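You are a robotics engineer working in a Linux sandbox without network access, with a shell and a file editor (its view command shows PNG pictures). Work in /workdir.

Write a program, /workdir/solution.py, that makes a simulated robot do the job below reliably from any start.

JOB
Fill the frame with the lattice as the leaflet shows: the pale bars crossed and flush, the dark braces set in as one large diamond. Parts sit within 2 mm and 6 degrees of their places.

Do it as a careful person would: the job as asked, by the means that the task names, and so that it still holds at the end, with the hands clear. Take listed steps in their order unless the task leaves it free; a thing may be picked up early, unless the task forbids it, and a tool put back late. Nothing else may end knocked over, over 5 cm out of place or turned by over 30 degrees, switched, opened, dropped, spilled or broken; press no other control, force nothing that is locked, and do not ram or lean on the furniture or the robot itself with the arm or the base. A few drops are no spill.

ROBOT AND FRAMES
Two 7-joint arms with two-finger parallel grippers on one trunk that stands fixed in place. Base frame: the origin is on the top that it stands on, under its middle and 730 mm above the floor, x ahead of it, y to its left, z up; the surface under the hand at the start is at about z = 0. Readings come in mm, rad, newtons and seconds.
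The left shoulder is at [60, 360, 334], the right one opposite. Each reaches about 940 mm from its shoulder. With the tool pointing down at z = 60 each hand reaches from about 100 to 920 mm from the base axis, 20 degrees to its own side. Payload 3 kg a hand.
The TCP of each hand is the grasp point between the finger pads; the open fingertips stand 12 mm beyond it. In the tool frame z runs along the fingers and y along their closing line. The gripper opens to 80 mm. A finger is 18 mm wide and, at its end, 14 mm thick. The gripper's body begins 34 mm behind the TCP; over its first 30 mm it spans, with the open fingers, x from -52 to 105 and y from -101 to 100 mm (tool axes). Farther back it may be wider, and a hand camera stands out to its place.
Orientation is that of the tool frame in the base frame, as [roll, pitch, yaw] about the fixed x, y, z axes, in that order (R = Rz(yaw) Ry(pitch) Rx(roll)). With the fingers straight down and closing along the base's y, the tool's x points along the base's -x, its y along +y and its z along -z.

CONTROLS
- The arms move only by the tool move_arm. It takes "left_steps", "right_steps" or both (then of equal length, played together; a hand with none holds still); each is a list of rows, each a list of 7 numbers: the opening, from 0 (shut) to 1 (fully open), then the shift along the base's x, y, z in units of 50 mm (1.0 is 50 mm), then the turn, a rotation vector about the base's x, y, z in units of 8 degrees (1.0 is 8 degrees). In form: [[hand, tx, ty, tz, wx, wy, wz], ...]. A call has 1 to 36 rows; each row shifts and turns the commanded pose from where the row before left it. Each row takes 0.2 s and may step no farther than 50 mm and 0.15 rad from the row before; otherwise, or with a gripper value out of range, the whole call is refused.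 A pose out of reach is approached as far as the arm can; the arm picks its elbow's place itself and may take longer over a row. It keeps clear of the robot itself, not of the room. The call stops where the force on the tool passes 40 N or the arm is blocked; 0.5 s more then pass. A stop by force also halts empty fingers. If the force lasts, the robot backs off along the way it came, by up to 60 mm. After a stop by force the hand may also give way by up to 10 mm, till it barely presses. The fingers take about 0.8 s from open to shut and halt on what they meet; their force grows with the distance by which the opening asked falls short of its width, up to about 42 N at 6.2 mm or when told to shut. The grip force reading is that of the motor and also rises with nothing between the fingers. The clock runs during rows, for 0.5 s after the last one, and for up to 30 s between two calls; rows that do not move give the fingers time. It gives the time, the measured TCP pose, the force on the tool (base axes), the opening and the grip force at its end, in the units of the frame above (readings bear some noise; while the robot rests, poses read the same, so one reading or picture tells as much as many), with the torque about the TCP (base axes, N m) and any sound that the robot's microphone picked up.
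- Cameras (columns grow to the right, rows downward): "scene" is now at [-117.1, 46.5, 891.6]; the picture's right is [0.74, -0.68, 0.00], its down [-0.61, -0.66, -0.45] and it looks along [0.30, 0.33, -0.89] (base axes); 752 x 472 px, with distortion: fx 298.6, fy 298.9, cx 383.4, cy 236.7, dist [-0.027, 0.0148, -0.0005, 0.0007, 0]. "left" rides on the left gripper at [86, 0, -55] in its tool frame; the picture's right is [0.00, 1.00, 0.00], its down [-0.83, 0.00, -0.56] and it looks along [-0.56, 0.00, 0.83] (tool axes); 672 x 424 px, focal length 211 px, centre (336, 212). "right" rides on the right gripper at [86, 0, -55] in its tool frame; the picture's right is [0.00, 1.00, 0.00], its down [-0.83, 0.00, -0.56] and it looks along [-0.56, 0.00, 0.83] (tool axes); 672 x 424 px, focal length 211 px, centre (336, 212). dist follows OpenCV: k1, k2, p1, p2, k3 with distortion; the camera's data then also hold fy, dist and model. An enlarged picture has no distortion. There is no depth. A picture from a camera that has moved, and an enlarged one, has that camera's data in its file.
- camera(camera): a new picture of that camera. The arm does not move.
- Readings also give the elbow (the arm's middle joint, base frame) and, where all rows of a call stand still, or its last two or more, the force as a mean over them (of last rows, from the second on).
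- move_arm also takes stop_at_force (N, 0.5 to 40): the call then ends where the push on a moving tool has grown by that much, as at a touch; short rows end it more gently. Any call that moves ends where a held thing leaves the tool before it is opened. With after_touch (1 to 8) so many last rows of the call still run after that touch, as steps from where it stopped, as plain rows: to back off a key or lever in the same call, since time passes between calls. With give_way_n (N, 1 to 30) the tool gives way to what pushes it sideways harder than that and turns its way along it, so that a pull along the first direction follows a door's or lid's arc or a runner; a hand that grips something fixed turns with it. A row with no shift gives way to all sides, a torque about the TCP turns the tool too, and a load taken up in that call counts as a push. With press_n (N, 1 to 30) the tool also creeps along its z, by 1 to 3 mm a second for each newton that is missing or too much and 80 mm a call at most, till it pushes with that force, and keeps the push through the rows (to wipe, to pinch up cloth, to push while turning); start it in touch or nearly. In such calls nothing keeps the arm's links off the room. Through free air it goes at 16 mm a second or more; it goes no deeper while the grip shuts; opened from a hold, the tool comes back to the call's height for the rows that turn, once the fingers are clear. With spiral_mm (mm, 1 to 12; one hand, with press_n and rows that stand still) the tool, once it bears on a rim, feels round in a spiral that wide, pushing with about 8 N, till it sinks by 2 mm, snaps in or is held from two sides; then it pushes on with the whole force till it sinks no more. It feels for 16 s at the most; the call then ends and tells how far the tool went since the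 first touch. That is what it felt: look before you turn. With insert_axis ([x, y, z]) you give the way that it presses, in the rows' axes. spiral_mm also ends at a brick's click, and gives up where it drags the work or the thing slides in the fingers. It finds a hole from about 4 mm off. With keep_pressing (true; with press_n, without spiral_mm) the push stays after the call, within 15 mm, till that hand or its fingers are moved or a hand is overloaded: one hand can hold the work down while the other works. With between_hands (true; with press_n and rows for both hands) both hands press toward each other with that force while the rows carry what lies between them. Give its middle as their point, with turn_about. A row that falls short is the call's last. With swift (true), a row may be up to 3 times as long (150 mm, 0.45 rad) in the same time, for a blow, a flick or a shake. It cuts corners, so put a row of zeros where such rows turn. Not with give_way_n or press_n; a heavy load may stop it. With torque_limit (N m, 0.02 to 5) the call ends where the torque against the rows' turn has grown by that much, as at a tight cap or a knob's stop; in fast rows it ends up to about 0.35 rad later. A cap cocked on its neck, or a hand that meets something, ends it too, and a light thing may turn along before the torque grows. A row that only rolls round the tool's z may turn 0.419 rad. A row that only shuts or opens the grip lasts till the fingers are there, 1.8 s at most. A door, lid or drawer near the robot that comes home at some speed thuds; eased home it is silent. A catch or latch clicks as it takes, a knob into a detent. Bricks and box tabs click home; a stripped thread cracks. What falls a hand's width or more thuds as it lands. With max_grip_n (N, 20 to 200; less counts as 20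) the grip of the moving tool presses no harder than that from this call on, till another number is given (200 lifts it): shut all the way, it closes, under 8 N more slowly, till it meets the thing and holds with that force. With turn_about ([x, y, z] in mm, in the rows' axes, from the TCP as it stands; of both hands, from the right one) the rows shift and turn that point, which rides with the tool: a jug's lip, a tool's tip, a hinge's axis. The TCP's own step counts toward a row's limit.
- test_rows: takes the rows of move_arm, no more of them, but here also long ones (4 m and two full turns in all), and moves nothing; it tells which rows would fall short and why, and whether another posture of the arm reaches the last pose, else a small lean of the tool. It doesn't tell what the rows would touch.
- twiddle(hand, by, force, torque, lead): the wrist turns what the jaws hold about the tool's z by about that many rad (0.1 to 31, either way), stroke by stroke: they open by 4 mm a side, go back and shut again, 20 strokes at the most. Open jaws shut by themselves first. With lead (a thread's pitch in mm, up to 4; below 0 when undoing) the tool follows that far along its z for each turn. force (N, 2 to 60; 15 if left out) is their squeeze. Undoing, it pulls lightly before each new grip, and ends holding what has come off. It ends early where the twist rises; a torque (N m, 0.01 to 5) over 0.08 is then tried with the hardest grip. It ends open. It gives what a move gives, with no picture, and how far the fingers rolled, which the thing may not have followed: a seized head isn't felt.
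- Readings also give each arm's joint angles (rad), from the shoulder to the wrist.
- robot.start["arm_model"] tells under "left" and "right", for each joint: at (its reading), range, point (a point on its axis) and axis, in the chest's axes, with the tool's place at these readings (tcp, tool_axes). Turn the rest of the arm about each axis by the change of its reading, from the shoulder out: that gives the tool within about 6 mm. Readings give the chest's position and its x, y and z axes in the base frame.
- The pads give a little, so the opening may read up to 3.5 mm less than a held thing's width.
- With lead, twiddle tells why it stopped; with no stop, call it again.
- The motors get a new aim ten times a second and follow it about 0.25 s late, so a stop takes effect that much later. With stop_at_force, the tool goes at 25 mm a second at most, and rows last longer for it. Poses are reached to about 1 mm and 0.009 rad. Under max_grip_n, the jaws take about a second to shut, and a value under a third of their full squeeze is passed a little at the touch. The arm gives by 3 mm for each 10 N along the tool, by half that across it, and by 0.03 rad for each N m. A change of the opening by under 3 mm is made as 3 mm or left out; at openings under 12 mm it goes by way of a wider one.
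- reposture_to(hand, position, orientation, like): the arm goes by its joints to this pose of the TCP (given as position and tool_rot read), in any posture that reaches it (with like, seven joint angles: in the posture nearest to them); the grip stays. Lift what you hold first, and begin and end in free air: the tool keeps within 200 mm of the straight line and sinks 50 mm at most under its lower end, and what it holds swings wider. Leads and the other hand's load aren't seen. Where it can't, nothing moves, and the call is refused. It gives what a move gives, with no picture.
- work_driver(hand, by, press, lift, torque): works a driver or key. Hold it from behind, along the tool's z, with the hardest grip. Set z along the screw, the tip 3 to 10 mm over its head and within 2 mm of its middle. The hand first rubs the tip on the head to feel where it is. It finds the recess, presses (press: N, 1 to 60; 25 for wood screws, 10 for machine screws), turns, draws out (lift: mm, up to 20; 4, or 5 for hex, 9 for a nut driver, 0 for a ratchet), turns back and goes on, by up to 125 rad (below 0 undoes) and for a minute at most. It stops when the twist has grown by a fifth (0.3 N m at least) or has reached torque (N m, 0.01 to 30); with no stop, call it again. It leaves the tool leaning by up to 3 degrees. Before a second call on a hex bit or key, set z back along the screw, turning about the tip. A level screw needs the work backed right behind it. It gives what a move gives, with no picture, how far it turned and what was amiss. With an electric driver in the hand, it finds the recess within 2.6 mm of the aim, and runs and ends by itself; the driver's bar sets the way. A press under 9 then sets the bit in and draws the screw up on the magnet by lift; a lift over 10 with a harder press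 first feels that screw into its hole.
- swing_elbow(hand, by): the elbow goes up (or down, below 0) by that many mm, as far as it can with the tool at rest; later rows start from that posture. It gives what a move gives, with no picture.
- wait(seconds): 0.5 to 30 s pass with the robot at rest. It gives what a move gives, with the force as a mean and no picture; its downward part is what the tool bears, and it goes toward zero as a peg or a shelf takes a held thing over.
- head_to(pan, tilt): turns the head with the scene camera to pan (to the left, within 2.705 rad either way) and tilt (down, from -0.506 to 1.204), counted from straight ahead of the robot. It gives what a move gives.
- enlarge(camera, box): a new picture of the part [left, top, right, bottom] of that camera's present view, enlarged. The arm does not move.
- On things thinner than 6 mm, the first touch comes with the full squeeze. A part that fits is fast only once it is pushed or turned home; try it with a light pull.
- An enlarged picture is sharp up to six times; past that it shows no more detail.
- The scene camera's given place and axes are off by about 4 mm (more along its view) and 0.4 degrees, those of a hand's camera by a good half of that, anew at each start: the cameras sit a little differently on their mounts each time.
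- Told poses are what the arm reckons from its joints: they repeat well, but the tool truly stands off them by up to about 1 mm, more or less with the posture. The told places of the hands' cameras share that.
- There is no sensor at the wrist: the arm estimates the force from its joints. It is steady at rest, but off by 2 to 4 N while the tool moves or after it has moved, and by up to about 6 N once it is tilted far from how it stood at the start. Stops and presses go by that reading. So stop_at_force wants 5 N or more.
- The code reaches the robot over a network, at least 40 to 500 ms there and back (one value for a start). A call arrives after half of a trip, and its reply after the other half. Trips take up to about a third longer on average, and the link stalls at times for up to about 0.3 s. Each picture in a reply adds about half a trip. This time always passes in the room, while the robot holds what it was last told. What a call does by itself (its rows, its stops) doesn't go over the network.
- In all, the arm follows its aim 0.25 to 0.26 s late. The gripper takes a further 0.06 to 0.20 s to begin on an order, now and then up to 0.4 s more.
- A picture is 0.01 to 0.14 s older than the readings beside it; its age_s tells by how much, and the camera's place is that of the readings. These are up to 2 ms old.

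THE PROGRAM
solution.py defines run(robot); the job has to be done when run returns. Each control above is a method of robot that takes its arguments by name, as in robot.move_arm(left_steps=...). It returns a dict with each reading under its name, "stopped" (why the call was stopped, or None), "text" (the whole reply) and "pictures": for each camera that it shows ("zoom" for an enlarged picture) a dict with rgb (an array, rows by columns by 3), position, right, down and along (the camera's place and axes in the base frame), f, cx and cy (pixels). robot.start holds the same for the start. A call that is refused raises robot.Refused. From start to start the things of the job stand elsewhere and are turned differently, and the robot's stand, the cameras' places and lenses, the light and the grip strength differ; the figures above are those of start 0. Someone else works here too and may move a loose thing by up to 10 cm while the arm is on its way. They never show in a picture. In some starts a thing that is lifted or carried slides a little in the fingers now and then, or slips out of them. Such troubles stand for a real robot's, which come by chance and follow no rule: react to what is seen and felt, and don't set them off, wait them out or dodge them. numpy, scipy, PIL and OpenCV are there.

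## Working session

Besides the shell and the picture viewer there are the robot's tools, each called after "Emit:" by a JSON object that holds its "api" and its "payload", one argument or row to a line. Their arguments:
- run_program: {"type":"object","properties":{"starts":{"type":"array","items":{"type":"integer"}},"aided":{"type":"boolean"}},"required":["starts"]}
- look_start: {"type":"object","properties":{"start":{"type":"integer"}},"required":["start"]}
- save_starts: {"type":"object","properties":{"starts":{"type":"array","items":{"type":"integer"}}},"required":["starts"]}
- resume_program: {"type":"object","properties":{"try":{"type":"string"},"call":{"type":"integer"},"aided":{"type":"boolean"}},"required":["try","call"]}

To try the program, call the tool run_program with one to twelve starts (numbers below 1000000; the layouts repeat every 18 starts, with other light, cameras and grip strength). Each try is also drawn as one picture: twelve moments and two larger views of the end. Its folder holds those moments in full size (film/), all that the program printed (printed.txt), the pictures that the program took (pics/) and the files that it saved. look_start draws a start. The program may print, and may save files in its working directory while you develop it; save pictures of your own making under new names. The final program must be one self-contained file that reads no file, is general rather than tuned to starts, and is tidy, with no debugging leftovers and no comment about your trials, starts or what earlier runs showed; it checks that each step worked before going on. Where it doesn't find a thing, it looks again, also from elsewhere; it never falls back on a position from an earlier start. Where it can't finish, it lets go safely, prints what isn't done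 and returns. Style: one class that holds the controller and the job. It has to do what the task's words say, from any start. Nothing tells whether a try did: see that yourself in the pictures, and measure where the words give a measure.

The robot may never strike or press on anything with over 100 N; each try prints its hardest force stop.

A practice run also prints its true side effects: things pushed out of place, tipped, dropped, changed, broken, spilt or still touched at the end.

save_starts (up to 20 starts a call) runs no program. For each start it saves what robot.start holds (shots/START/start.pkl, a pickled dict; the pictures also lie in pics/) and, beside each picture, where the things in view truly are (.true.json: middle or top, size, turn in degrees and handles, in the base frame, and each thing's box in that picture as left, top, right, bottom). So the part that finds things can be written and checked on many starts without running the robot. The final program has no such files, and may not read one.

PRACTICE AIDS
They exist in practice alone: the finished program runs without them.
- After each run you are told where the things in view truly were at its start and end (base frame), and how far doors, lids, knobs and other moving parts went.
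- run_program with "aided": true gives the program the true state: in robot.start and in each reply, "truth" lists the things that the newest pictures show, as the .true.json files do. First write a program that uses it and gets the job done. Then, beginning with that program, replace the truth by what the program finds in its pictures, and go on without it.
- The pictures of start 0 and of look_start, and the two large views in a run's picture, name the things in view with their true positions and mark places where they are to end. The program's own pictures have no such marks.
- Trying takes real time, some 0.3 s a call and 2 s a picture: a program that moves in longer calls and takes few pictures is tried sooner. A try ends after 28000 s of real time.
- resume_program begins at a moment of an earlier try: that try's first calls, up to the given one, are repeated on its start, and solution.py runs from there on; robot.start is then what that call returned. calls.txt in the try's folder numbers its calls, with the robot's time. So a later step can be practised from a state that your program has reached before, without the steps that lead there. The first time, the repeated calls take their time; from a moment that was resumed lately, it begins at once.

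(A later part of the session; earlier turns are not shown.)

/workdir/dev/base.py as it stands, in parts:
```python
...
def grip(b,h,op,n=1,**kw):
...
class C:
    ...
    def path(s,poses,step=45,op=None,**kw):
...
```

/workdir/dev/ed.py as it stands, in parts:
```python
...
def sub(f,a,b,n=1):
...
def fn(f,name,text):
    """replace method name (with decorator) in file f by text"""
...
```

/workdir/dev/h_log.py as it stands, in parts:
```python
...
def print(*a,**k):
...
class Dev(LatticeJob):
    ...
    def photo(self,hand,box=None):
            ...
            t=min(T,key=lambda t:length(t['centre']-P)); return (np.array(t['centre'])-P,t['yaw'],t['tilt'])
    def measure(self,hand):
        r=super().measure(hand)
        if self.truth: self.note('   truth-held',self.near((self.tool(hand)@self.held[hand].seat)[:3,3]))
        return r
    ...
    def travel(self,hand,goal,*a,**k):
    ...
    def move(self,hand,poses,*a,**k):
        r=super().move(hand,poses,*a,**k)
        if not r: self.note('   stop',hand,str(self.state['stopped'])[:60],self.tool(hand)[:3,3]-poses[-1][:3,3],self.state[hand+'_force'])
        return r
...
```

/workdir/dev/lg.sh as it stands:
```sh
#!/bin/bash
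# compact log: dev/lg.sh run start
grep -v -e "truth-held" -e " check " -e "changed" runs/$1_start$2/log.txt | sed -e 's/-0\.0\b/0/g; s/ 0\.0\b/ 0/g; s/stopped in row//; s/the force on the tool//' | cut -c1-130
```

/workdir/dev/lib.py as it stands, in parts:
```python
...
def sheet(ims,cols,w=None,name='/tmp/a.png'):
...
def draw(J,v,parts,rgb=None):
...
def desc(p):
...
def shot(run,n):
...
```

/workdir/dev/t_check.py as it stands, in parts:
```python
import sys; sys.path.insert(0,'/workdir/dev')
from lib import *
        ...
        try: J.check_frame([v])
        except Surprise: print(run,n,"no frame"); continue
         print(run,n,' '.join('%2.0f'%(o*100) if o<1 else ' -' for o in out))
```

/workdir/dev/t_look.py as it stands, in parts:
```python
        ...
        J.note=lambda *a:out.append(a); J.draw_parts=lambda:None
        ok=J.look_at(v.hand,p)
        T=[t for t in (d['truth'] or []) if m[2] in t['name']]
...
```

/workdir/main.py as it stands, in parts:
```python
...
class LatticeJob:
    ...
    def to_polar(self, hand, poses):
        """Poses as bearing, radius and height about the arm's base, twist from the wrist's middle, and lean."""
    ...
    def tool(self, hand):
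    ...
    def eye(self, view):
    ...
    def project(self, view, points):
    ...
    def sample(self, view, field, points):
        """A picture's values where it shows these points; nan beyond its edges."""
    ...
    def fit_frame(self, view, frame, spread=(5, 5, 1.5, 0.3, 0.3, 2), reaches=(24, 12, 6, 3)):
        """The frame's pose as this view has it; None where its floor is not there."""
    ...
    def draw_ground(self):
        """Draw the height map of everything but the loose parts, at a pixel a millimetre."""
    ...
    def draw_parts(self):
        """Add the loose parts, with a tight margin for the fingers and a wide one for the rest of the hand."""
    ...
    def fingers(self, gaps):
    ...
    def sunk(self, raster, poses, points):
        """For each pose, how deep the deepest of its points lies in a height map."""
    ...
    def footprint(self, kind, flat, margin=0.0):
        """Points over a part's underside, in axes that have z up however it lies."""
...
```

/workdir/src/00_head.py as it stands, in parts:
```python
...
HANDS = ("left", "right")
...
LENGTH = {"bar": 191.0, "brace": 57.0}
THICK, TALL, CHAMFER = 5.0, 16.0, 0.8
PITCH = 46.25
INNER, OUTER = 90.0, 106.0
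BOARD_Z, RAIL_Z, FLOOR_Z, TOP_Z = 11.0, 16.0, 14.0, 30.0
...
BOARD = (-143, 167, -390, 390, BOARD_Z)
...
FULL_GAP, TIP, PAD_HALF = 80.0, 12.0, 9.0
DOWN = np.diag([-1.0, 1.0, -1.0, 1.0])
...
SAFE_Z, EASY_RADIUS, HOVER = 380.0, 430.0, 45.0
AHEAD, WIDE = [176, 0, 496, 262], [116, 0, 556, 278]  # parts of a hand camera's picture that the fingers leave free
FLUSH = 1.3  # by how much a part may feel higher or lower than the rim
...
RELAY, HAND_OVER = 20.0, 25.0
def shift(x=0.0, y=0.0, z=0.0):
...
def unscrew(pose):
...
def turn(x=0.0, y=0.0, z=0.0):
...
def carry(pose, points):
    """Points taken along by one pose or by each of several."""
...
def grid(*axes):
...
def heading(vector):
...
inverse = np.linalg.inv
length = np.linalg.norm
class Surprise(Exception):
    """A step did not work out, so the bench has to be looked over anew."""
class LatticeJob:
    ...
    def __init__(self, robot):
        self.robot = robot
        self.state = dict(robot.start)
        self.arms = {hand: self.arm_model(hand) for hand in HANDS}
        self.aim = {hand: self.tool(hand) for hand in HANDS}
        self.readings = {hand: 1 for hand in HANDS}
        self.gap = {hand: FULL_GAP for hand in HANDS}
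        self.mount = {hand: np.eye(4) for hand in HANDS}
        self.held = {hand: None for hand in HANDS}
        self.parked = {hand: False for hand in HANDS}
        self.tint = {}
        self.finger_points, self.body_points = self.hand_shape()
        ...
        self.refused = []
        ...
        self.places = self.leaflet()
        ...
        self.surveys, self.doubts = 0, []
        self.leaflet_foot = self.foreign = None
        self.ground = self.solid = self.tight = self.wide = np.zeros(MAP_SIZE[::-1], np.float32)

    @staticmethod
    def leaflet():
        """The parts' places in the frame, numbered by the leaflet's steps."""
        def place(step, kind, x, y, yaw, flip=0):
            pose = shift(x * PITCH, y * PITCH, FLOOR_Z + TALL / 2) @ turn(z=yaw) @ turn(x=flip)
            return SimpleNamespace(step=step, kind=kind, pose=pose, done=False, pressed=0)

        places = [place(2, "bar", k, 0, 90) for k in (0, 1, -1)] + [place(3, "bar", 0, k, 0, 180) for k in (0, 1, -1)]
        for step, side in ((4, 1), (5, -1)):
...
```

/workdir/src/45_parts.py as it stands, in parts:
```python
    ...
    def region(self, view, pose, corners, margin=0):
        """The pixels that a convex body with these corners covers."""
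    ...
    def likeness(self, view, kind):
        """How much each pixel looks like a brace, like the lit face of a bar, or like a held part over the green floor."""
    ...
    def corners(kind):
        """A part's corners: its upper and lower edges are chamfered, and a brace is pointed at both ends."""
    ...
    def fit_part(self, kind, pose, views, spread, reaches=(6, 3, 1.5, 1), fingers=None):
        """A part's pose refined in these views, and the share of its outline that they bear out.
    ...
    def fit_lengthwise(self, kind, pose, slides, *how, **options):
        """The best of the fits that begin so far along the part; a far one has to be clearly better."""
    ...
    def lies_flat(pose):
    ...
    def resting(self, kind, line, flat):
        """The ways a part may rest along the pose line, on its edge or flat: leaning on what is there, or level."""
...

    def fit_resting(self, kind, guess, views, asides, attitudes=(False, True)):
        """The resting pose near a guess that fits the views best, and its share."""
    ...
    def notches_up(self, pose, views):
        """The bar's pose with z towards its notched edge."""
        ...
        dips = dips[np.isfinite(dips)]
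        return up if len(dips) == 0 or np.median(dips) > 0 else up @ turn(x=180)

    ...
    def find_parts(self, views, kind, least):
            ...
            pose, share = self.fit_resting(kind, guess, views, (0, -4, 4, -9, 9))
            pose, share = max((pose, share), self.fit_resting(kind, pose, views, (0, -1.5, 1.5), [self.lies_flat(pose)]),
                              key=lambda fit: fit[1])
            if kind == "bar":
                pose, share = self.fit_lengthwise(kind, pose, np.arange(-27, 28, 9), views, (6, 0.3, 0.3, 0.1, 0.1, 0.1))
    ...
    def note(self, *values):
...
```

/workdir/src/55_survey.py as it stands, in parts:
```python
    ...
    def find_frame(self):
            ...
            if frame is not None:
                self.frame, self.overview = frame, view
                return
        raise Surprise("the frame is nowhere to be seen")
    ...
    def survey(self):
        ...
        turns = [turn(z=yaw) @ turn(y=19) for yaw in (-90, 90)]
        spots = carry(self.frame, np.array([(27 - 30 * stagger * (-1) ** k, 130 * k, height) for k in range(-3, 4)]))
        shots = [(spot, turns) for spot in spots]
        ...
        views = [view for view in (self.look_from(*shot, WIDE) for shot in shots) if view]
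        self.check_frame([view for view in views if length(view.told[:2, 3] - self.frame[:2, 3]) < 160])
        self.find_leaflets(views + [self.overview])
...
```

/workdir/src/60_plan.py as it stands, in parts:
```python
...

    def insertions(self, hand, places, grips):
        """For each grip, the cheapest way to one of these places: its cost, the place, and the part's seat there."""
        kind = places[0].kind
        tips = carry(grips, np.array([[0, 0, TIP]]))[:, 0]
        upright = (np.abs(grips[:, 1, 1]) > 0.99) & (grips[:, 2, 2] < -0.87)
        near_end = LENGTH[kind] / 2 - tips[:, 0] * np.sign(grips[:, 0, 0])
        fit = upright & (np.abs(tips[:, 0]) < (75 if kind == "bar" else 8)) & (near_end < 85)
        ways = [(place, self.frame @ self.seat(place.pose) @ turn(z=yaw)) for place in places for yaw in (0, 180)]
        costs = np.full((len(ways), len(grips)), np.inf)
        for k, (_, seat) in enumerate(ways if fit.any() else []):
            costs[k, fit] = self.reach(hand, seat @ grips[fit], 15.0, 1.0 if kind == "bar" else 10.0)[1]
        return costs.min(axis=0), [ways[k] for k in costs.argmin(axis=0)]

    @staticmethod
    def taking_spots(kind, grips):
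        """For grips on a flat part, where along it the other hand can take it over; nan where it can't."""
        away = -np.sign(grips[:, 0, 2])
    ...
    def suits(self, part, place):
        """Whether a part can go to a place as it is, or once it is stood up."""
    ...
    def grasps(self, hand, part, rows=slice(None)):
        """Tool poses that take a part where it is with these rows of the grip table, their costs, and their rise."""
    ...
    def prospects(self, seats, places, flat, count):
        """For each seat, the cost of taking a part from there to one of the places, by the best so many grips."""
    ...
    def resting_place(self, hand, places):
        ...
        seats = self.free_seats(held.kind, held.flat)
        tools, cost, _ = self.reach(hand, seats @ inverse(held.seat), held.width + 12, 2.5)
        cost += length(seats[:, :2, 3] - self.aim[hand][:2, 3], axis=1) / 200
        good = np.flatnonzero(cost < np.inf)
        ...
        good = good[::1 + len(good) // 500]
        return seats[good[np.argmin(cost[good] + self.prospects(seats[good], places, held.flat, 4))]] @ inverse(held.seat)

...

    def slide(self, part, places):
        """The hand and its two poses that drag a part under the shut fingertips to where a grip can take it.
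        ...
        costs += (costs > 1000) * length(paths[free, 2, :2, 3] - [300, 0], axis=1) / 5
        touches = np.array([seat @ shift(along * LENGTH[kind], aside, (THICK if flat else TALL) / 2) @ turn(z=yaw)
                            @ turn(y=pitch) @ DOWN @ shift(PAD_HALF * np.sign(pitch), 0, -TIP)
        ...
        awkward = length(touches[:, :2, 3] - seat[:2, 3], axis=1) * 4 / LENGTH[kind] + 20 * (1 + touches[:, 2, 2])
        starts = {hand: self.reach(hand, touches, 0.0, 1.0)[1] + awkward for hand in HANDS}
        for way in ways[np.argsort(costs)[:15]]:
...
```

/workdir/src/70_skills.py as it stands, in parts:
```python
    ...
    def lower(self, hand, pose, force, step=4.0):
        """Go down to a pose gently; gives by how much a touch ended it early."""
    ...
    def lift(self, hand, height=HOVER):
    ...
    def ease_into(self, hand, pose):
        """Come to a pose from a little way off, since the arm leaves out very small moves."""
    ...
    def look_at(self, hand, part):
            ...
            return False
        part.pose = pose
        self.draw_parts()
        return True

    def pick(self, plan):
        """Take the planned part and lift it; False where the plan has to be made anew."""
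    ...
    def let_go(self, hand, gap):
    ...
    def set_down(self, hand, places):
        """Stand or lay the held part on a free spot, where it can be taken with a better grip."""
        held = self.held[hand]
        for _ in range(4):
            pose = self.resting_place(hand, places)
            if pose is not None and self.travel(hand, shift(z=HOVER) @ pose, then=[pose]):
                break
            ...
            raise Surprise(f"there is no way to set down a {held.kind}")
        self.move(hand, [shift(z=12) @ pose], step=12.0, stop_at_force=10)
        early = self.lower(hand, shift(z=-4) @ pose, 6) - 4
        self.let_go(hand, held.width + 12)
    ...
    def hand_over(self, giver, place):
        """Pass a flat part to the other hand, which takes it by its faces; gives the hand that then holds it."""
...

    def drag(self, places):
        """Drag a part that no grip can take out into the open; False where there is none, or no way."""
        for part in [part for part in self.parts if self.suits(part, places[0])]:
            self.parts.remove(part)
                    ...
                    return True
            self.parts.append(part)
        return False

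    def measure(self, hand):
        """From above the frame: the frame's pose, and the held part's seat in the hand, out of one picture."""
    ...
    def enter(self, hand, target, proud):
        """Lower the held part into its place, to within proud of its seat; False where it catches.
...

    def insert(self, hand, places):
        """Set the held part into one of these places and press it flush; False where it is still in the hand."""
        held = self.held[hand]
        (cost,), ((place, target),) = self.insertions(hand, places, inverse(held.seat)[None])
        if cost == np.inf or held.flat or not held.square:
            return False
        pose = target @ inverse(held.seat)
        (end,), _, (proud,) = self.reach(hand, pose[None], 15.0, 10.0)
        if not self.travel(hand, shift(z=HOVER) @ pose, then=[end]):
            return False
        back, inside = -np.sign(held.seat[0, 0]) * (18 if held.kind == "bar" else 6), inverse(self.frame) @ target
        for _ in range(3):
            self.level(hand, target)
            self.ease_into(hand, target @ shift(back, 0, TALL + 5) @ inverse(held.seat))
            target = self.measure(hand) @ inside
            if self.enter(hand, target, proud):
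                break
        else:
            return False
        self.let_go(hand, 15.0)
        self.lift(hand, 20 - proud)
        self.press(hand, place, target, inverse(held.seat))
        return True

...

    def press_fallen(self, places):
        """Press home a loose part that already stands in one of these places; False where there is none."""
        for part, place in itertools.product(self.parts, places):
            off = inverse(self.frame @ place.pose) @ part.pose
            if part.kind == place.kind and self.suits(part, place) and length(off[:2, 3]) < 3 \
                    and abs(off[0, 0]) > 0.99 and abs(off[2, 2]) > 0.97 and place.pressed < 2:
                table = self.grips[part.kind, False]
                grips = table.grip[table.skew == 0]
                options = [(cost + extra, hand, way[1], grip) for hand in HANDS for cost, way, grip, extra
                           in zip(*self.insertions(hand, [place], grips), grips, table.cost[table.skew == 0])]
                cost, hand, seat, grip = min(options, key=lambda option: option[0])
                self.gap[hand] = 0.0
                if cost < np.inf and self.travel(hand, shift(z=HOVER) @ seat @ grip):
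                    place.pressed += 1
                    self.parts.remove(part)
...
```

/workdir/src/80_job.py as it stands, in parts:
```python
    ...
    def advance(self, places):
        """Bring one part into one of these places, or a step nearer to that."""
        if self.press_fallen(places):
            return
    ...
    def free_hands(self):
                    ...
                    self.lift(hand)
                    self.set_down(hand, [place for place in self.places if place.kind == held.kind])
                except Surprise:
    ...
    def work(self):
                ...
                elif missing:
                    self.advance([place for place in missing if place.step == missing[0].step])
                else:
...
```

View /tmp/a.png

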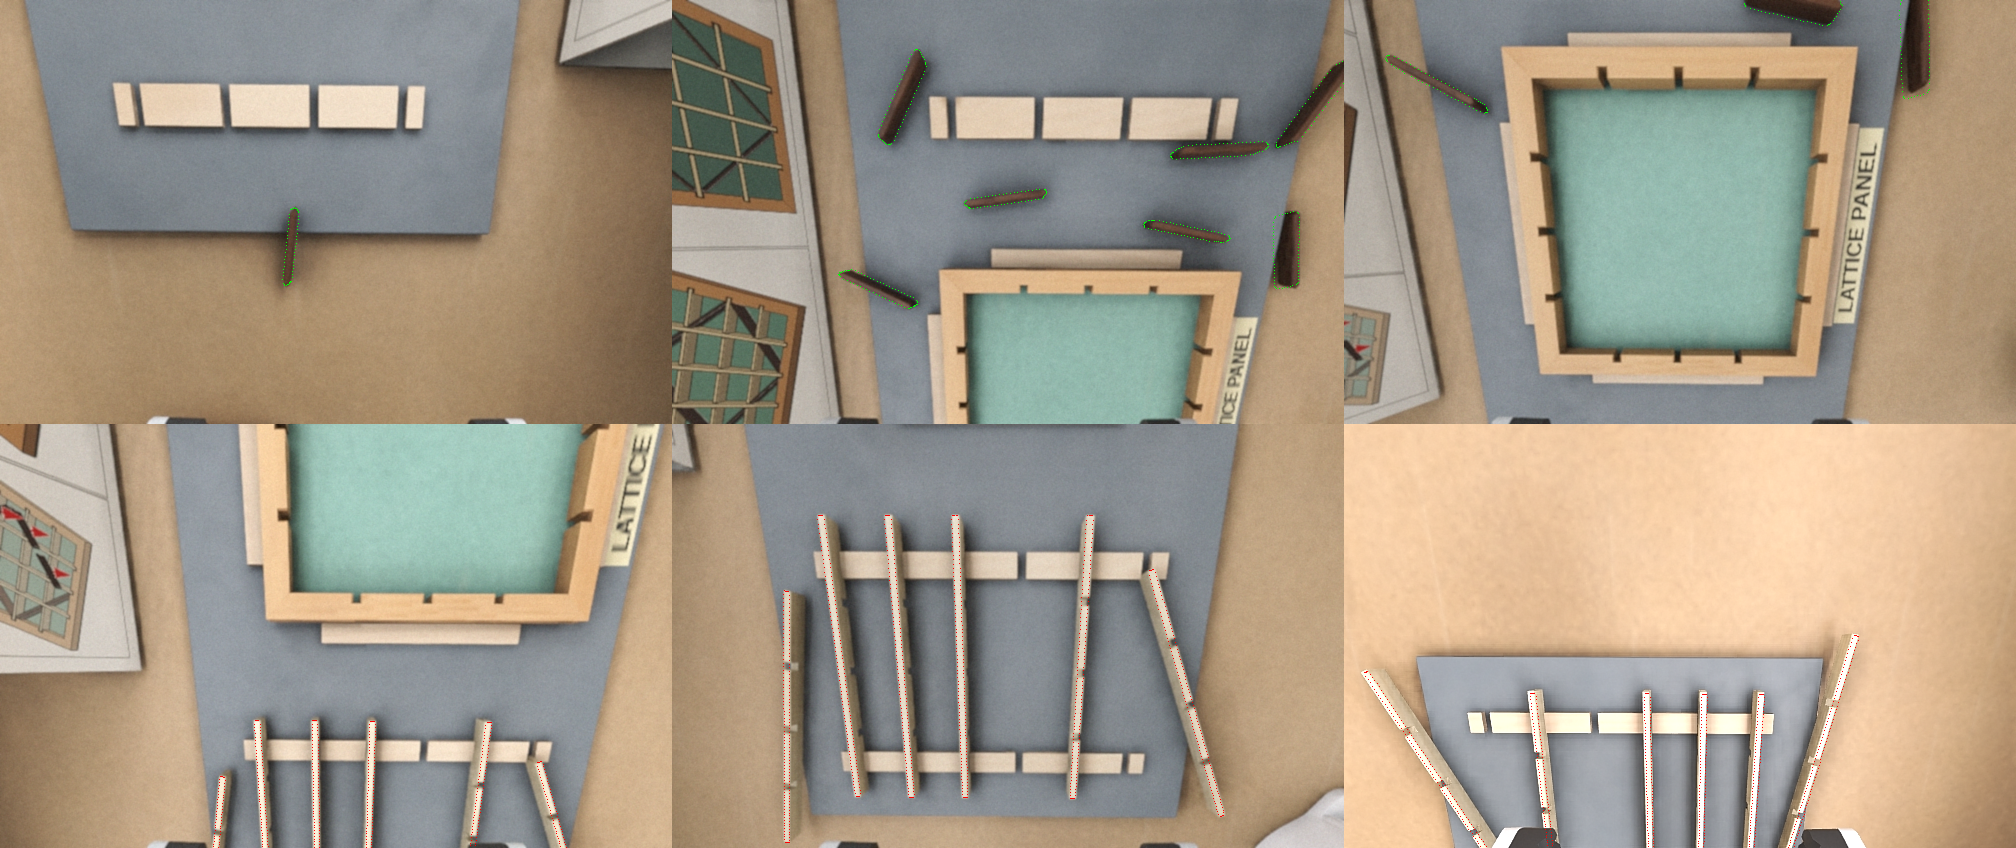

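```bash
cd /workdir; cat > /tmp/e.py <<'E'
import sys; sys.path.insert(0,'/workdir/dev')
from ed import *
fn('src/45_parts.py','fit_resting','''
    def fit_resting(self, kind, guess, views, asides):
        """The resting pose near a guess that fits the views best, and its share, less a little for what is unlikely."""
        views = [view for view in views if self.region(view, guess, self.corners(kind)).any()]
        line = shift(*guess[:2, 3]) @ turn(z=heading(guess[:2, 0]))
        fits = []
        for flat, aside in itertools.product((False, True), asides):
            for start in self.resting(kind, line @ shift(y=aside), flat):
                leans = self.seat(start)[2, 2] < 0.9999
                height, roll, pitch = np.array([0.7, 2 if flat else 0.5, 100 / LENGTH[kind]]) * (1 if leans else 0.02)
                spread = (10, height, 6, roll, 8, pitch) if flat else (10, 6, height, roll, pitch, 8)
                pose, share = self.fit_part(kind, start, views, spread)
                on_rails = not flat and carry(start, self.corners(kind))[:, 2].max() > BOARD_Z + TALL + 3
                buried = self.sunk(self.ground, self.seat(pose), self.footprint(kind, flat) * [0.9, 0.1, 1]) > 7
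                fits.append((pose, share - 0.03 * leans - 0.1 * on_rails - 0.1 * buried))
        return max(fits, key=lambda fit: fit[1], default=(guess, 0.0))
''')
sub('src/45_parts.py','''            pose, share = max((pose, share), self.fit_resting(kind, pose, views, (0, -1.5, 1.5), [self.lies_flat(pose)]),
                              key=lambda fit: fit[1])
''','''            if share < 0.85:
                again = self.fit_resting(kind, pose, views, (0, -1.5, 1.5, -4, 4))
                pose, share = max((pose, share), again, key=lambda fit: fit[1])
''')
sub('src/00_head.py','self.leaflet_foot = self.foreign = None','self.leaflet_foot, self.foreign = np.array([BOARD[1] + 6]), None')
sub('src/55_survey.py','''                self.frame, self.overview = frame, view
                return''','''                self.frame, self.overview, self.parts = frame, view, []
                return self.draw_ground()''')
sub('src/55_survey.py','''        spots = carry(self.frame, np.array([(27 - 30 * stagger * (-1) ** k, 130 * k, height) for k in range(-3, 4)]))''',
'''        spots = carry(self.frame, np.array([(27 - 30 * stagger * (-1) ** k, 120 * k - 420, height) for k in range(8)]))''')
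sub('src/55_survey.py','self.frame[:2, 3]) < 160])','self.frame[:2, 3]) < 120])')
# ---- planning
fn('src/60_plan.py','insertions','''
    def insertions(self, hand, places, grips):
        """For each grip, the cheapest way to one of these places: its cost, the place, and the part's seat there."""
        kind = places[0].kind
        tips = carry(grips, np.array([[0, 0, TIP]]))[:, 0]
        upright = (np.abs(grips[:, 1, 1]) > 0.99) & (grips[:, 2, 2] < -0.87)
        near_end = LENGTH[kind] / 2 - tips[:, 0] * np.sign(grips[:, 0, 0])
        fit = upright & (np.abs(tips[:, 0]) < (75 if kind == "bar" else 8)) & (near_end < 85)
        ways = [(place, self.frame @ self.seat(place.pose) @ turn(z=yaw)) for place in places for yaw in (0, 180)]
        costs = np.full((len(ways), len(grips)), np.inf)
        for k, (place, seat) in enumerate(ways if fit.any() else []):
            under = carry(seat, self.footprint(kind, False))
            if (self.heights(self.solid, under) <= self.heights(self.ground, under)).all():
                costs[k, fit] = self.reach(hand, seat @ grips[fit], 15.0, 1.0 if kind == "bar" else 10.0)[1] + place.tries
        return costs.min(axis=0), [ways[k] for k in costs.argmin(axis=0)]
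''')
sub('src/00_head.py','done=False, pressed=0)','done=False, tries=0, pressed=0)')
fn('src/60_plan.py','plan','''
    def in_the_way(self, part):
        """Whether a part lies in or on the frame, or on top of another part."""
        line = carry(part.pose, grid(np.linspace(-0.5, 0.5, 60) * LENGTH[part.kind], [0], [0]))
        if np.abs(carry(inverse(self.frame), line)[:, :2]).max(axis=1).min() < INNER + 8:
            return True
        for other in self.parts:
            local = carry(inverse(self.seat(other.pose)), line)
            reach = np.array([LENGTH[other.kind], TALL if self.lies_flat(other.pose) else THICK]) / 2
            if ((np.abs(local[:, :2]) < reach).all(axis=1) & (local[:, 2] > 3)).any():
                return True
        return False

    def plan(self, parts, places):
        """The cheapest grasp of one of these parts, with a view to these places; None if there is none."""
        plans = []
        for hand, flat in itertools.product(HANDS, {self.lies_flat(part.pose) for part in parts}):
            onward = self.onward(hand, places, flat)
            for part in parts:
                if self.lies_flat(part.pose) == flat:
                    _, cost, rise = self.grasps(hand, part)
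                    cost += np.where(rise > 3, np.maximum(onward, RELAY), onward)
                    row = int(np.argmin(cost))
                    plans.append(SimpleNamespace(cost=cost[row] + 10 * part.tries, hand=hand, part=part, row=row))
        return min((plan for plan in plans if plan.cost < np.inf), key=lambda plan: plan.cost, default=None)
''')
sub('src/60_plan.py','''held.width + 12, 2.5)
        cost += length(seats[:, :2, 3] - self.aim[hand][:2, 3], axis=1) / 200''','''held.width + 12, 10.0)
        cost += length(seats[:, :2, 3] - self.aim[hand][:2, 3], axis=1) / 200 + 10 * rise''')
sub('src/60_plan.py','tools, cost, _ = self.reach(hand, seats @ inverse(held.seat)','tools, cost, rise = self.reach(hand, seats @ inverse(held.seat)')
sub('src/60_plan.py','''return seats[good[np.argmin(cost[good] + self.prospects(seats[good], places, held.flat, 4))]] @ inverse(held.seat)''',
'''return tools[good[np.argmin(cost[good] + self.prospects(seats[good], places, held.flat, 4))]]''')
sub('src/60_plan.py','''    def slide(self, part, places):''','''    @staticmethod
    def touches(spot):
        """Tool poses that set the shut fingertips on a spot, turned and leaning in all ways, and the costs of the leans."""
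        ways = grid(range(0, 360, 30), (0, -10, 10, -18, 18, -30, 30, -42, 42))
        poses = [spot @ turn(z=yaw) @ turn(y=pitch) @ DOWN @ shift(PAD_HALF * np.sign(pitch), 0, -TIP) for yaw, pitch in ways]
        return np.array(poses), (ways[:, 1] / 18) ** 2

    def slide(self, part, places):''')
s=open('/workdir/src/60_plan.py').read()
a=s.index('        touches = np.array([seat @ shift(along'); b=s.index('        starts = {hand')
s=s[:a]+'''        spots = grid(np.array([0, -0.2, 0.2, -0.38, 0.38]) * LENGTH[kind], (0, -4, 4), [(THICK if flat else TALL) / 2])
        touches, awkward = (np.concatenate(column) for column in zip(*(self.touches(seat @ shift(*spot)) for spot in spots)))
        awkward += length(touches[:, :2, 3] - seat[:2, 3], axis=1) * 4 / LENGTH[kind]
'''+s[b:]
open('/workdir/src/60_plan.py','w').write(s)
# ---- skills
sub('src/70_skills.py','''        part.pose = pose
        self.draw_parts()
        return True
''','''        part.pose = pose
        self.draw_parts()
        return part.kind == "brace" or (inverse(pose) @ self.notches_up(pose, [view]))[2, 2] > 0
''')
sub('src/70_skills.py','def drag(self, places):','def drag(self, parts, places):')
sub('src/70_skills.py','"""Drag a part that no grip can take out into the open; False where there is none, or no way."""\n        for part in [part for part in self.parts if self.suits(part, places[0])]:',
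'"""Drag one of these parts, which no grip can take, out into the open; False where there is no way."""\n        for part in parts:')
sub('src/70_skills.py','''            self.parts.append(part)
        return False
''','''            self.parts.append(part)
            self.draw_parts()
        return False
''')
fn('src/70_skills.py','measure','''
    def measure(self, hand, target):
        """From above its place: the frame's pose, and the held part's seat in the hand, out of one picture.

        The part is held back a little, so that its end shows against the floor.
        """
        held = self.held[hand]
        for back in (18, 45, -5) if held.kind == "bar" else (6, 14, -2):
            self.ease_into(hand, target @ shift(-np.sign(held.seat[0, 0]) * back, 0, TALL + 5) @ inverse(held.seat))
            view = self.photo(hand, AHEAD)
            frame = self.fit_frame(view, self.frame, (3, 3, 0.5, 0.1, 0.1, 1), (30, 15, 8, 4))
            pose, share = self.fit_lengthwise(held.kind, view.tool @ held.seat, (0, -5, 5, -10, 10, -16, 16, -22, 22), [view],
                                              (3, 0.5, 0.2, 0.3, 0.1, 0.4), (3.5, 1.5, 0.8, 0.5), fingers=view.tool)
            end = grid(np.sign(held.seat[0, 0]) * (LENGTH[held.kind] / 2 + np.array([-2.5, 2.5])), [0], [TALL / 2])
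            within, beyond = self.sample(view, self.likeness(view, "held"), carry(pose, end))
            self.note("measure", frame is not None and unscrew(inverse(self.frame) @ frame), unscrew(inverse(view.tool @ held.seat) @ pose), within - beyond, share)
            if frame is not None and share > 0.6 and within - beyond > 0.1:
                held.seat = inverse(view.tool) @ pose
                return frame
        raise Surprise(f"the {held.kind} in the hand, or the frame, is not to be made out")
''')
fn('src/70_skills.py','level','''
    def beside(self, hand, target):
        """The tool pose that rests the held part on top of the frame beside its place, on the side with more room."""
        held = self.held[hand]
        sides = [target @ shift(0, side * (12 if held.kind == "bar" else 7), TALL) for side in (-1, 1)]
        return max(sides, key=lambda side: min(length(side[:2, 3] - arm.base) for arm in self.arms.values())) @ inverse(held.seat)

    def level(self, hand, target):
        """Rest the held part on top of the frame, so that it comes to sit level in the fingers."""
        held, beside = self.held[hand], self.beside(hand, target)
        self.move(hand, [shift(z=max(14, self.aim[hand][2, 3] - beside[2, 3])) @ beside, shift(z=14) @ beside], step=12.0)
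        self.lower(hand, shift(z=-10) @ beside, 16, step=3.0)
        rest = self.tool(hand) @ held.seat
        self.note("level", rest[2, 3] - TOP_Z - TALL / 2, self.state[hand + "_force"])
        if not self.state["stopped"] or abs(rest[2, 3] - TOP_Z - TALL / 2) > 7:
            raise Surprise("the top of the frame is not where it should be")
        held.seat = inverse(self.tool(hand)) @ shift(*rest[:2, 3], TOP_Z + TALL / 2) @ turn(z=heading(rest[:2, 0]))
''')
fn('src/70_skills.py','insert','''
    def insert(self, hand, places):
        """Set the held part into one of these places and press it flush; False where this grip does not allow that."""
        held = self.held[hand]
        (cost,), ((place, target),) = self.insertions(hand, places, inverse(held.seat)[None])
        if cost == np.inf or held.flat or not held.square:
            return False
        pose = target @ inverse(held.seat)
        (end,), _, (proud,) = self.reach(hand, pose[None], 15.0, 10.0)
        if not self.travel(hand, shift(z=HOVER) @ pose, then=[self.beside(hand, target), end]):
            return False
        place.tries += 1
        inside = inverse(self.frame) @ target
        for _ in range(3):
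            self.level(hand, target)
            target = self.measure(hand, target) @ inside
            if self.enter(hand, target, proud):
                self.let_go(hand, 15.0)
                self.lift(hand, 30)
                self.press(place, FLUSH)
                return True
        raise Surprise(f"a {held.kind} does not go into its place")
''')
fn('src/70_skills.py','press','''
    def push(self, spot, force):
        """Push on a spot of the lattice with shut fingertips, and on the rim beside it; gives how much higher it feels."""
        far = int(abs(spot[1]) > abs(spot[0]))
        rim = (np.floor(spot / PITCH) + 0.5) * PITCH
        rim[far] = math.copysign((INNER + OUTER) / 2, spot[far])
        touches, awkward = self.touches(self.frame @ shift(*spot, TOP_Z))
        across = shift(*self.frame[:2, :2] @ (rim - spot))
        costs = np.array([awkward + self.reach(hand, touches, 0.0, 20.0)[1] + self.reach(hand, across @ touches, 0.0, 1.0)[1]
                          + np.abs(self.to_polar(hand, touches) - self.to_polar(hand, self.aim[hand][None]))[:, 3] / 60
                          + 10 * self.parked[hand] for hand in HANDS])
        for arm, row in zip(*np.unravel_index(np.argsort(costs, axis=None)[:12], costs.shape)):
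            hand, pair = HANDS[arm], [touches[row], across @ touches[row]]
            self.gap[hand] = 0.0
            if costs[arm, row] < np.inf and self.travel(hand, shift(z=24) @ pair[0], then=[shift(z=-6) @ pose for pose in pair]):
                heights = []
                for touch in pair:
                    self.move(hand, [shift(z=24) @ touch, shift(z=12) @ touch], step=12.0)
                    self.lower(hand, shift(z=-7) @ touch, force, step=2.5)
                    heights.append(self.tool(hand)[2, 3])
                    self.lift(hand, 24)
                self.note("press", heights[0] - heights[1], heights[1] - pair[1][2, 3])
                return heights[0] - heights[1]
        raise Surprise("no finger can get at the lattice")

    def press(self, place, tolerance):
        """Push a part home and feel whether it is flush: a bar near both ends, a brace on its middle, and else harder."""
        ends = carry(place.pose, grid((-0.37 * LENGTH[place.kind], 0.37 * LENGTH[place.kind]), [0], [0]))[:, :2]
        spots = ends if place.kind == "bar" else [place.pose[:2, 3]]
        if any([abs(self.push(spot, 18)) > tolerance for spot in spots]):
            for spot in ends if place.kind == "brace" else ():
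                self.push(spot, 28)
            if any([abs(self.push(spot, 28)) > tolerance for spot in spots]):
                raise Surprise(f"a {place.kind} is not flush")
        place.done = True
        self.draw_ground()
''')
fn('src/70_skills.py','press_fallen','''
    def press_fallen(self, places):
        """Press home a loose part that already stands in one of these places; False where there is none."""
        for part, place in itertools.product(self.parts, places):
            off = inverse(self.frame @ place.pose) @ part.pose
            in_place = length(off[:2, 3]) < 3 and abs(off[0, 0]) > 0.99 and abs(off[2, 2]) > 0.97
            if in_place and self.suits(part, place) and place.pressed < 3:
                place.pressed += 1
                self.parts.remove(part)
                self.draw_parts()
                self.press(place, FLUSH + 0.6)
                return True
        return False
''')
fn('src/80_job.py','advance','''
    def advance(self, missing):
        """Bring one part into a place of the step that is due, or nearer to that; what lies in the way goes first."""
        due = [place for place in missing if place.step == missing[0].step]
        if self.press_fallen(missing):
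            return
        tasks = [([part], [place for place in missing if self.suits(part, place)]) for part in self.parts if self.in_the_way(part)]
        for parts, places in tasks + [([part for part in self.parts if self.suits(part, due[0])], due)]:
            places = [place for place in places if place.step == places[0].step]
            plan = self.plan(parts, places) if places else None
            self.note("plan", plan and (plan.hand, plan.part.kind, unscrew(plan.part.pose), plan.row, plan.cost))
            if plan and self.pick(plan):
                hand = self.hand_over(plan.hand, places[0]) if self.held[plan.hand].flat else plan.hand
                if places[0] is not due[0] or not self.insert(hand, places):
                    self.set_down(hand, places)
            if plan or places and self.drag(parts, places):
                return
        raise Surprise(f"no {due[0].kind} is within reach")
''')
sub('src/80_job.py','self.advance([place for place in missing if place.step == missing[0].step])','self.advance(missing)')
sub('dev/h_log.py','def measure(self,hand):\n        r=super().measure(hand)','def measure(self,hand,t):\n        r=super().measure(hand,t)')
sub('dev/h_log.py',"str(self.state['stopped'])[:60]","str(self.state['stopped']).replace('the force on the tool','F').replace('stopped in ','')[:150 if 'force on' not in str(self.state['stopped']) else 34]")
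E
python3 /tmp/e.py; sed -i 's/^         print(run/        print(run/' dev/t_check.py; dev/build.sh; python3 dev/t_check.py 019 022 2>&1 | awk '{m=0; for(i=3;i<=NF;i++) if($i+0>m) m=$i+0; if(m>10) print}'; python3 dev/t_survey.py 1 6 12 | cut -c1-120; cat dev/t_plan.py
```

```text
1470 solution.py
019_start12 81  8  3 11  6  3  2  6  3 78  2  4  1  3  2
022_start0 71  -  -  -  4  6  3  1  2 11  8  2  -  -  2
022_start1 113 12  3
022_start9 152  -  -  -  0  1  -  6  2 14 11  -  -
022_start9 154  -  -  -  2  -  6  2  -  -  0 11  2
022_start9 155  -  -  -  1  -  5  -  -  -  -  6 11
1 n [6, 8] t 0.4 39.3 51
6 n [6, 8] t 0.3 20.0 28
12 n [6, 8] t 0.3 14.8 25
    brace OK  0.85 0.66 [ 477.9 -301.3   21.6  150.3    5.7    0. ] err [-0.1 -0.3  2.6] 0.3 -6 tilt 0
    brace OK  0.85 0.66 [ 477.9 -301.3   21.6  150.3    5.7    0. ] err [-0.1 -0.3  2.6] 0.3 -6 tilt 0
exec(open('/workdir/dev/lib.py').read())
class Sim(LatticeJob):
    def sim(self):
        out=[]
        for step in (2,3,4,5):
            for _ in range(12):
                places=[p for p in self.places if p.step==step and not p.done]
                if not places: break
                plan=self.plan(places)
                if plan is None:
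                    ps=[p for p in self.parts if self.suits(p,places[0])]
                    part=ps[0]; self.parts.remove(part); self.draw_parts(); t0=time.time(); r=self.slide(part,places); self.parts.append(part)
                    if r:
                        mv=r[2]@inverse(r[1]); c=shift(*part.pose[:3,3]); w=unscrew(inverse(c)@mv@c); part.pose=c@screw(w*.7)@inverse(c)@part.pose; self.draw_parts()
                        out.append('DRAG(%s %s at %s %.0fs)'%(r[0],w[[0,1,5]].round(),r[1][:3,3].round(),time.time()-t0)); continue
                    out.append('\n   NOPLAN %s\n'%[desc(p.pose).tolist() for p in ps]); places[0].done=True; self.parts.remove(ps[0]); self.draw_ground(); continue
                h,part=plan.hand,plan.part; flat=self.lies_flat(part.pose); t=self.grips[part.kind,flat]
                (pose,),_,(rise,)=self.grasps(h,part,[plan.row]); seat=self.seat(part.pose)
                slid=unscrew(inverse(pose)@seat@t.approach[plan.row])
                held=self.held[h]=SimpleNamespace(kind=part.kind,flat=flat,width=t.width[plan.row],own=inverse(seat)@part.pose,seat=screw(slid*[1,0,1,0,1,0])@inverse(t.grip[plan.row]),square=t.skew[plan.row]==0)
                self.aim[h]=pose; self.parts.remove(part); self.draw_parts()
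                g=t.grip[plan.row]; s='%s%s%.0f'%(h[0],'F' if flat else '',plan.cost)
                if plan.cost>6: s+='[%d,%d %s p%d k%d r%.0f]'%(*part.pose[:2,3],'end' if held.width>50 else 's%d'%(g@[0,0,12,1])[0],math.degrees(math.acos(-g[2,2]))+.5,t.skew[plan.row],rise)
                if flat:
                    m=self.meeting(h,places[0])
                    if m:
                        give,take,roll=m; self.held[h]=None; h=HANDS[h=='left']; self.aim[h]=take
                        held=self.held[h]=SimpleNamespace(kind=held.kind,flat=False,width=THICK,seat=inverse(take)@give@held.seat@turn(x=roll),own=turn(x=-roll)@held.own,square=False); s+='>HO'
                (c,),((place,target),)=self.insertions(h,places,inverse(held.seat)[None])
                if c<np.inf and held.square and not held.flat: place.done=True; self.draw_ground()
                else:
                    p=self.resting_place(h,places)
                    if p is None: out.append(s+'>NOSPOT'); places[0].done=True; self.held[h]=None; continue
                    self.parts.append(SimpleNamespace(kind=held.kind,pose=p@held.seat@held.own,tries=0)); self.draw_parts(); s+='>(%d,%d)'%tuple(p[:2,3])
                self.held[h]=None; out.append(s)
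            out.append('|')
        return ' '.join(out)
def job(s,cls=Sim):
    J=cls(SimpleNamespace(start=pickle.load(open(f'/workdir/shots/{s}/start.pkl','rb'))))
    J.__dict__.update(pickle.load(open(f'/tmp/job{s}.pkl','rb'))); J.draw_ground(); return J
if __name__=='__main__':
  for s in [int(a) for a in sys.argv[1:]] or range(18):
    J=job(s); t0=time.time(); r=J.sim(); print(s,'%.0fs'%(time.time()-t0),r,flush=True)
```

```bash
cd /workdir; cat > /tmp/e.py <<'E'
import sys; sys.path.insert(0,'/workdir/dev')
from ed import *
sub('src/70_skills.py','self.reach(hand, touches, 0.0, 20.0)[1]','self.reach(hand, touches, 0.0, 1.0)[1]')
sub('src/70_skills.py','''[0], [TALL / 2])
            within, beyond = self.sample(view, self.likeness(view, "held"), carry(pose, end))''','''[0], (-7, 7))
            within, beyond = self.sample(view, self.likeness(view, "held"), carry(pose, end)).reshape(2, 2).min(axis=1)''')
sub('src/70_skills.py','''        part.pose = pose
        self.draw_parts()
        return part.kind == "brace" or (inverse(pose) @ self.notches_up(pose, [view]))[2, 2] > 0
''','''        part.pose = self.notches_up(pose, [view]) if part.kind == "bar" else pose
        self.draw_parts()
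        return True
''')
sub('src/45_parts.py','return up if len(dips) == 0 or np.median(dips) > 0 else up @ turn(x=180)','return pose if len(dips) == 0 else up if np.median(dips) > 0 else up @ turn(x=180)')
fn('src/60_plan.py','suits','''
    @staticmethod
    def suits(part, place):
        """Whether a part, loose or held, can go to a place as it is or once it is stood up."""
        return part.kind == place.kind and (part.kind == "brace" or part.pose[2, 2] * place.pose[2, 2] > -0.7)
''')
for f in ('src/60_plan.py','src/70_skills.py','dev/t_plan.py'):
    sub(f,'held.own','held.pose',0)
    if 'plan.py' not in f or 'dev' in f: sub(f,'own=','pose=',0) if 'own=' in open('/workdir/'+f).read() else None
sub('src/70_skills.py','if cost == np.inf or held.flat or not held.square:','if cost == np.inf or held.flat or not held.square or not self.suits(held, place):')
sub('src/70_skills.py','''where it can be taken with a better grip."""
''','''where it can be taken with a better grip.

        A bar that is the wrong way up for these places is tipped over onto its face.
        """
''')
sub('src/70_skills.py','''        self.move(hand, [shift(z=12) @ pose], step=12.0, stop_at_force=10)
''','''        if not self.suits(held, places[0]):
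            self.move(hand, [shift(z=12) @ pose @ held.seat @ turn(x=22) @ inverse(held.seat)], step=12.0, stop_at_force=10)
            self.let_go(hand, 44.0)
            raise Surprise("a bar had to be laid down")
        self.move(hand, [shift(z=12) @ pose], step=12.0, stop_at_force=10)
''')
sub('src/80_job.py','[place for place in self.places if place.kind == held.kind]','[place for place in self.places if self.suits(held, place)]')
fn('src/80_job.py','advance','''
    def tasks(self, missing):
        """What to try next, as parts with the places of one step: first what lies in the way, then what is due.

        Flat bars are kept for when too few stand the right way up, and the others for when there is none else.
        """
        for part in [part for part in self.parts if self.in_the_way(part)]:
            places = [place for place in missing if self.suits(part, place)] or missing
            yield [part], [place for place in places if place.step == places[0].step]
        due = [place for place in missing if place.step == missing[0].step]
        alike = [part for part in self.parts if part.kind == due[0].kind]
        suited = [part for part in alike if self.suits(part, due[0])]
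        standing = [part for part in suited if not self.lies_flat(part.pose)]
        if len(standing) >= len(due):
            yield standing, due
        yield suited or alike * (len(alike) == sum(place.kind == due[0].kind for place in missing)), due

    def advance(self, missing):
        """Bring one part into its place, or a step nearer to that."""
        if self.press_fallen(missing):
            return
        for parts, places in self.tasks(missing):
            plan = self.plan(parts, places)
            self.note("plan", plan and (plan.hand, plan.part.kind, unscrew(plan.part.pose), plan.row, plan.cost))
            if plan and self.pick(plan):
                hand = self.hand_over(plan.hand, places[0]) if self.held[plan.hand].flat else plan.hand
                if places[0] is not missing[0] or not self.insert(hand, places):
                    self.set_down(hand, places)
            if plan or self.drag(parts, places):
                return
        raise Surprise(f"no {missing[0].kind} is within reach")
''')
sub('dev/t_plan.py','plan=self.plan(places)','plan=self.plan([p for p in self.parts if self.suits(p,places[0])],places)')
E
python3 /tmp/e.py; grep -n "own" src/*.py | grep -v -e down -e known -e thrown; dev/build.sh
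cat > dev/t_meas.py <<'E'
import sys; sys.path.insert(0,'/workdir/dev')
from lib import *
import os
res=[]
for folder in sorted(sum([glob.glob(f'/workdir/runs/{r}_start*') for r in sys.argv[1:]],[])):
    run=os.path.basename(folder)
    for line in open(folder+'/log.txt'):
        m=re.match(r' *\d+ #(\d+) measure',line)
        if not m: continue
        J,v,d=shot(run,int(m[1])); out=[]
        J.note=lambda *a:out.append(a); J.ease_into=lambda *a:None
        h=J.held[v.hand]
        if run=='022_start9' and int(m[1])>90: continue
        try: J.measure(v.hand,np.eye(4))
        except Surprise: pass
        res.append((out[0][3],out[0][4],run,m[1],h.kind,out[0][2].round(1)))
for kind in LENGTH:
    r=sorted([x for x in res if x[4]==kind],key=lambda x:np.nan_to_num(x[0],nan=-9))
    print(kind,len(r),np.nanmedian([x[0] for x in r]))
    for x in r[:7]+[x for x in r if abs(x[5][0])>3]: print('  %.2f %.2f'%x[:2],*x[2:])
E
python3 dev/t_meas.py 022
sed -i 's/^        ok=J.look_at(v.hand,p)/        z0=p.pose[:3,2].copy(); ok=J.look_at(v.hand,p)\n        if z0@p.pose[:3,2]<0: print("FLIPPED",run,m[1])/' dev/t_look.py; python3 dev/t_look.py bar 019 022 | grep -e FLIP -e median
```

```text
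src/00_head.py:4:A part's own axes are x along it, y through its thickness and z up when it stands on its edge.
src/20_motion.py:87:        """Raise the arm tall over its own base, where it leaves the other one the most room."""
src/70_skills.py:179:        One end goes in first, and is then slid up to the wall before it, so that the other end clears its own.
1491 solution.py
bar 40 0.7679407
  nan 1.00 022_start0 29 bar [ 0.3 -0.1  0.  -0.  -0.  -0.1]
  nan 1.00 022_start1 59 bar [ 0.8 -0.2 -0.1  0.   0.  -0.2]
  nan 1.00 022_start1 82 bar [-0.7  0.1 -0.   0.  -0.  -0.1]
  nan 1.00 022_start1 83 bar [-0.4  0.1 -0.   0.  -0.  -0.1]
  nan 1.00 022_start1 92 bar [ 0.5  0.2  0.  -0.   0.  -0.2]
  nan 0.83 022_start9 32 bar [22.  -0.5  0.   0.  -0.  -0.1]
  nan 0.81 022_start9 33 bar [22.   0.1  0.  -0.  -0.   0.2]
  nan 0.83 022_start9 32 bar [22.  -0.5  0.   0.  -0.  -0.1]
  nan 0.81 022_start9 33 bar [22.   0.1  0.  -0.  -0.   0.2]
brace 42 0.69274545
  -0.00 0.79 022_start9 87 brace [-0.2 -0.2 -0.   0.   0.  -0. ]
  0.09 0.76 022_start9 88 brace [ 6.9  0.1 -0.  -0.   0.  -0. ]
  0.38 0.59 022_start9 89 brace [-2.1  0.4  0.   0.1 -0.   0.1]
  0.54 1.00 022_start0 48 brace [-0.7  0.6  0.   0.  -0.  -0.1]
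  0.55 1.00 022_start0 54 brace [-0.1 -0.4 -0.  -0.1  0.  -0.1]
  0.56 1.00 022_start5 33 brace [ 0.2 -0.6 -0.  -0.   0.  -0.2]
  0.57 0.99 022_start0 44 brace [ 0.7  0.4  0.  -0.1  0.   0. ]
  0.09 0.76 022_start9 88 brace [ 6.9  0.1 -0.  -0.   0.  -0. ]
FLIPPED 022_start1 100
80 median share 0.9269286280747209 rms [1.01 0.59 1.18]
```

```bash
cd /workdir; dev/lg.sh 022 1 | awk '$1>=1014' | grep -v -e " stop " -e press | head -24; python3 - <<'E'
import sys; sys.path.insert(0,'/workdir/dev')
from lib import *
ims=[]
for run,n in (('022_start0',29),('022_start1',59),('022_start1',100),('022_start1',21)):
    J,v,d=shot(run,n); h=J.held[v.hand]
    if h:
        print(unscrew(inverse(h.seat)).round(1), J.project(v,carry(v.tool@h.seat,grid([np.sign(h.seat[0,0])*95.5],[0],(-8,8)))).round())
        ims.append(draw(J,v,[('bar',v.tool@h.seat)]))
    else: ims.append(draw(J,v,[(p.kind,p.pose) for p in J.parts])); print([desc(p.pose) for p in J.parts if p.kind=='bar'])
sheet(ims,2,560)
E
```

```text
Looking again: the left hand does not hold its bar.
Looking again: no bar is within reach.
Looking again: no bar is within reach.
Looking again: the top of the frame is not where it should be.
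Looking again: a bar is not flush.
Looking again: a bar is not flush.
Looking again: a bar is not flush.
Looking again: a bar is not flush.
1014 #91 look bar [1.1 1.3 0 0 0 0.1] 0.93
1026 #91 level 0.10 (-2.40 -2.70 1.00)
1027 #92 measure [-1.1 1.0 0.5 0 0 0.2] [0.5 0.2 0 0 0 -0.2] 1.00
1032 #92 insert 1.49 [-0.9 0.3 -1.4 0 -0.3 -0.1] (-2.70 -3.00 5.20)
Looking again: a bar is not flush.
1119 #99 survey (4 8) [292.6 349.9 0 0 0 0.2]
1119 #99 plan (right bar [244.7 349.1 22.0 0 0 91.2] 220 4.99)
1139 #100 look bar [1.2 -0.8 0 0 0 -0.4] 0.80
1152 #100 level -2.38 (-1.30 -0.60 0.80)
Looking again: the frame is not where it was.
1199 #108 survey (4 8) [292.6 349.9 0 0 0 0.2]
1199 #108 plan (right bar [118.6 148.8 8.1 0 0 89.6] 220 4.24)
1221 #109 look bar [1.3 -0.1 0 0 0 0.3] 0.93
Looking again: the fingers met something above a bar.
1257 #116 survey (4 8) [292.6 349.9 0 0 0 0.2]
1257 #116 plan (right bar [118.7 148.8 8.2 0 0 89.6] 220 4.24)
[  74.9   -0.    11.5 -175.5   -0.1   39.1] [[343. 390.]
 [343. 456.]]
[  50.8   -0.    10.9 -175.8   -0.    38.5] [[320. 355.]
 [317. 445.]]
[array([368.4, 620.9,  19. ,  90.1,   0. , 180. ]), array([410.6, 621.2,  19. ,  90. ,   0. , 180. ]), array([326.4, 620.3,  19. ,  90.2,   0. , 180. ]), array([244.7, 349.1,  22. ,  91.2,  -0. ,   0. ])]
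[  22.6   -0.     7.4 -179.9   -0.     0. ] [[318. 192.]
 [313. 214.]]
```

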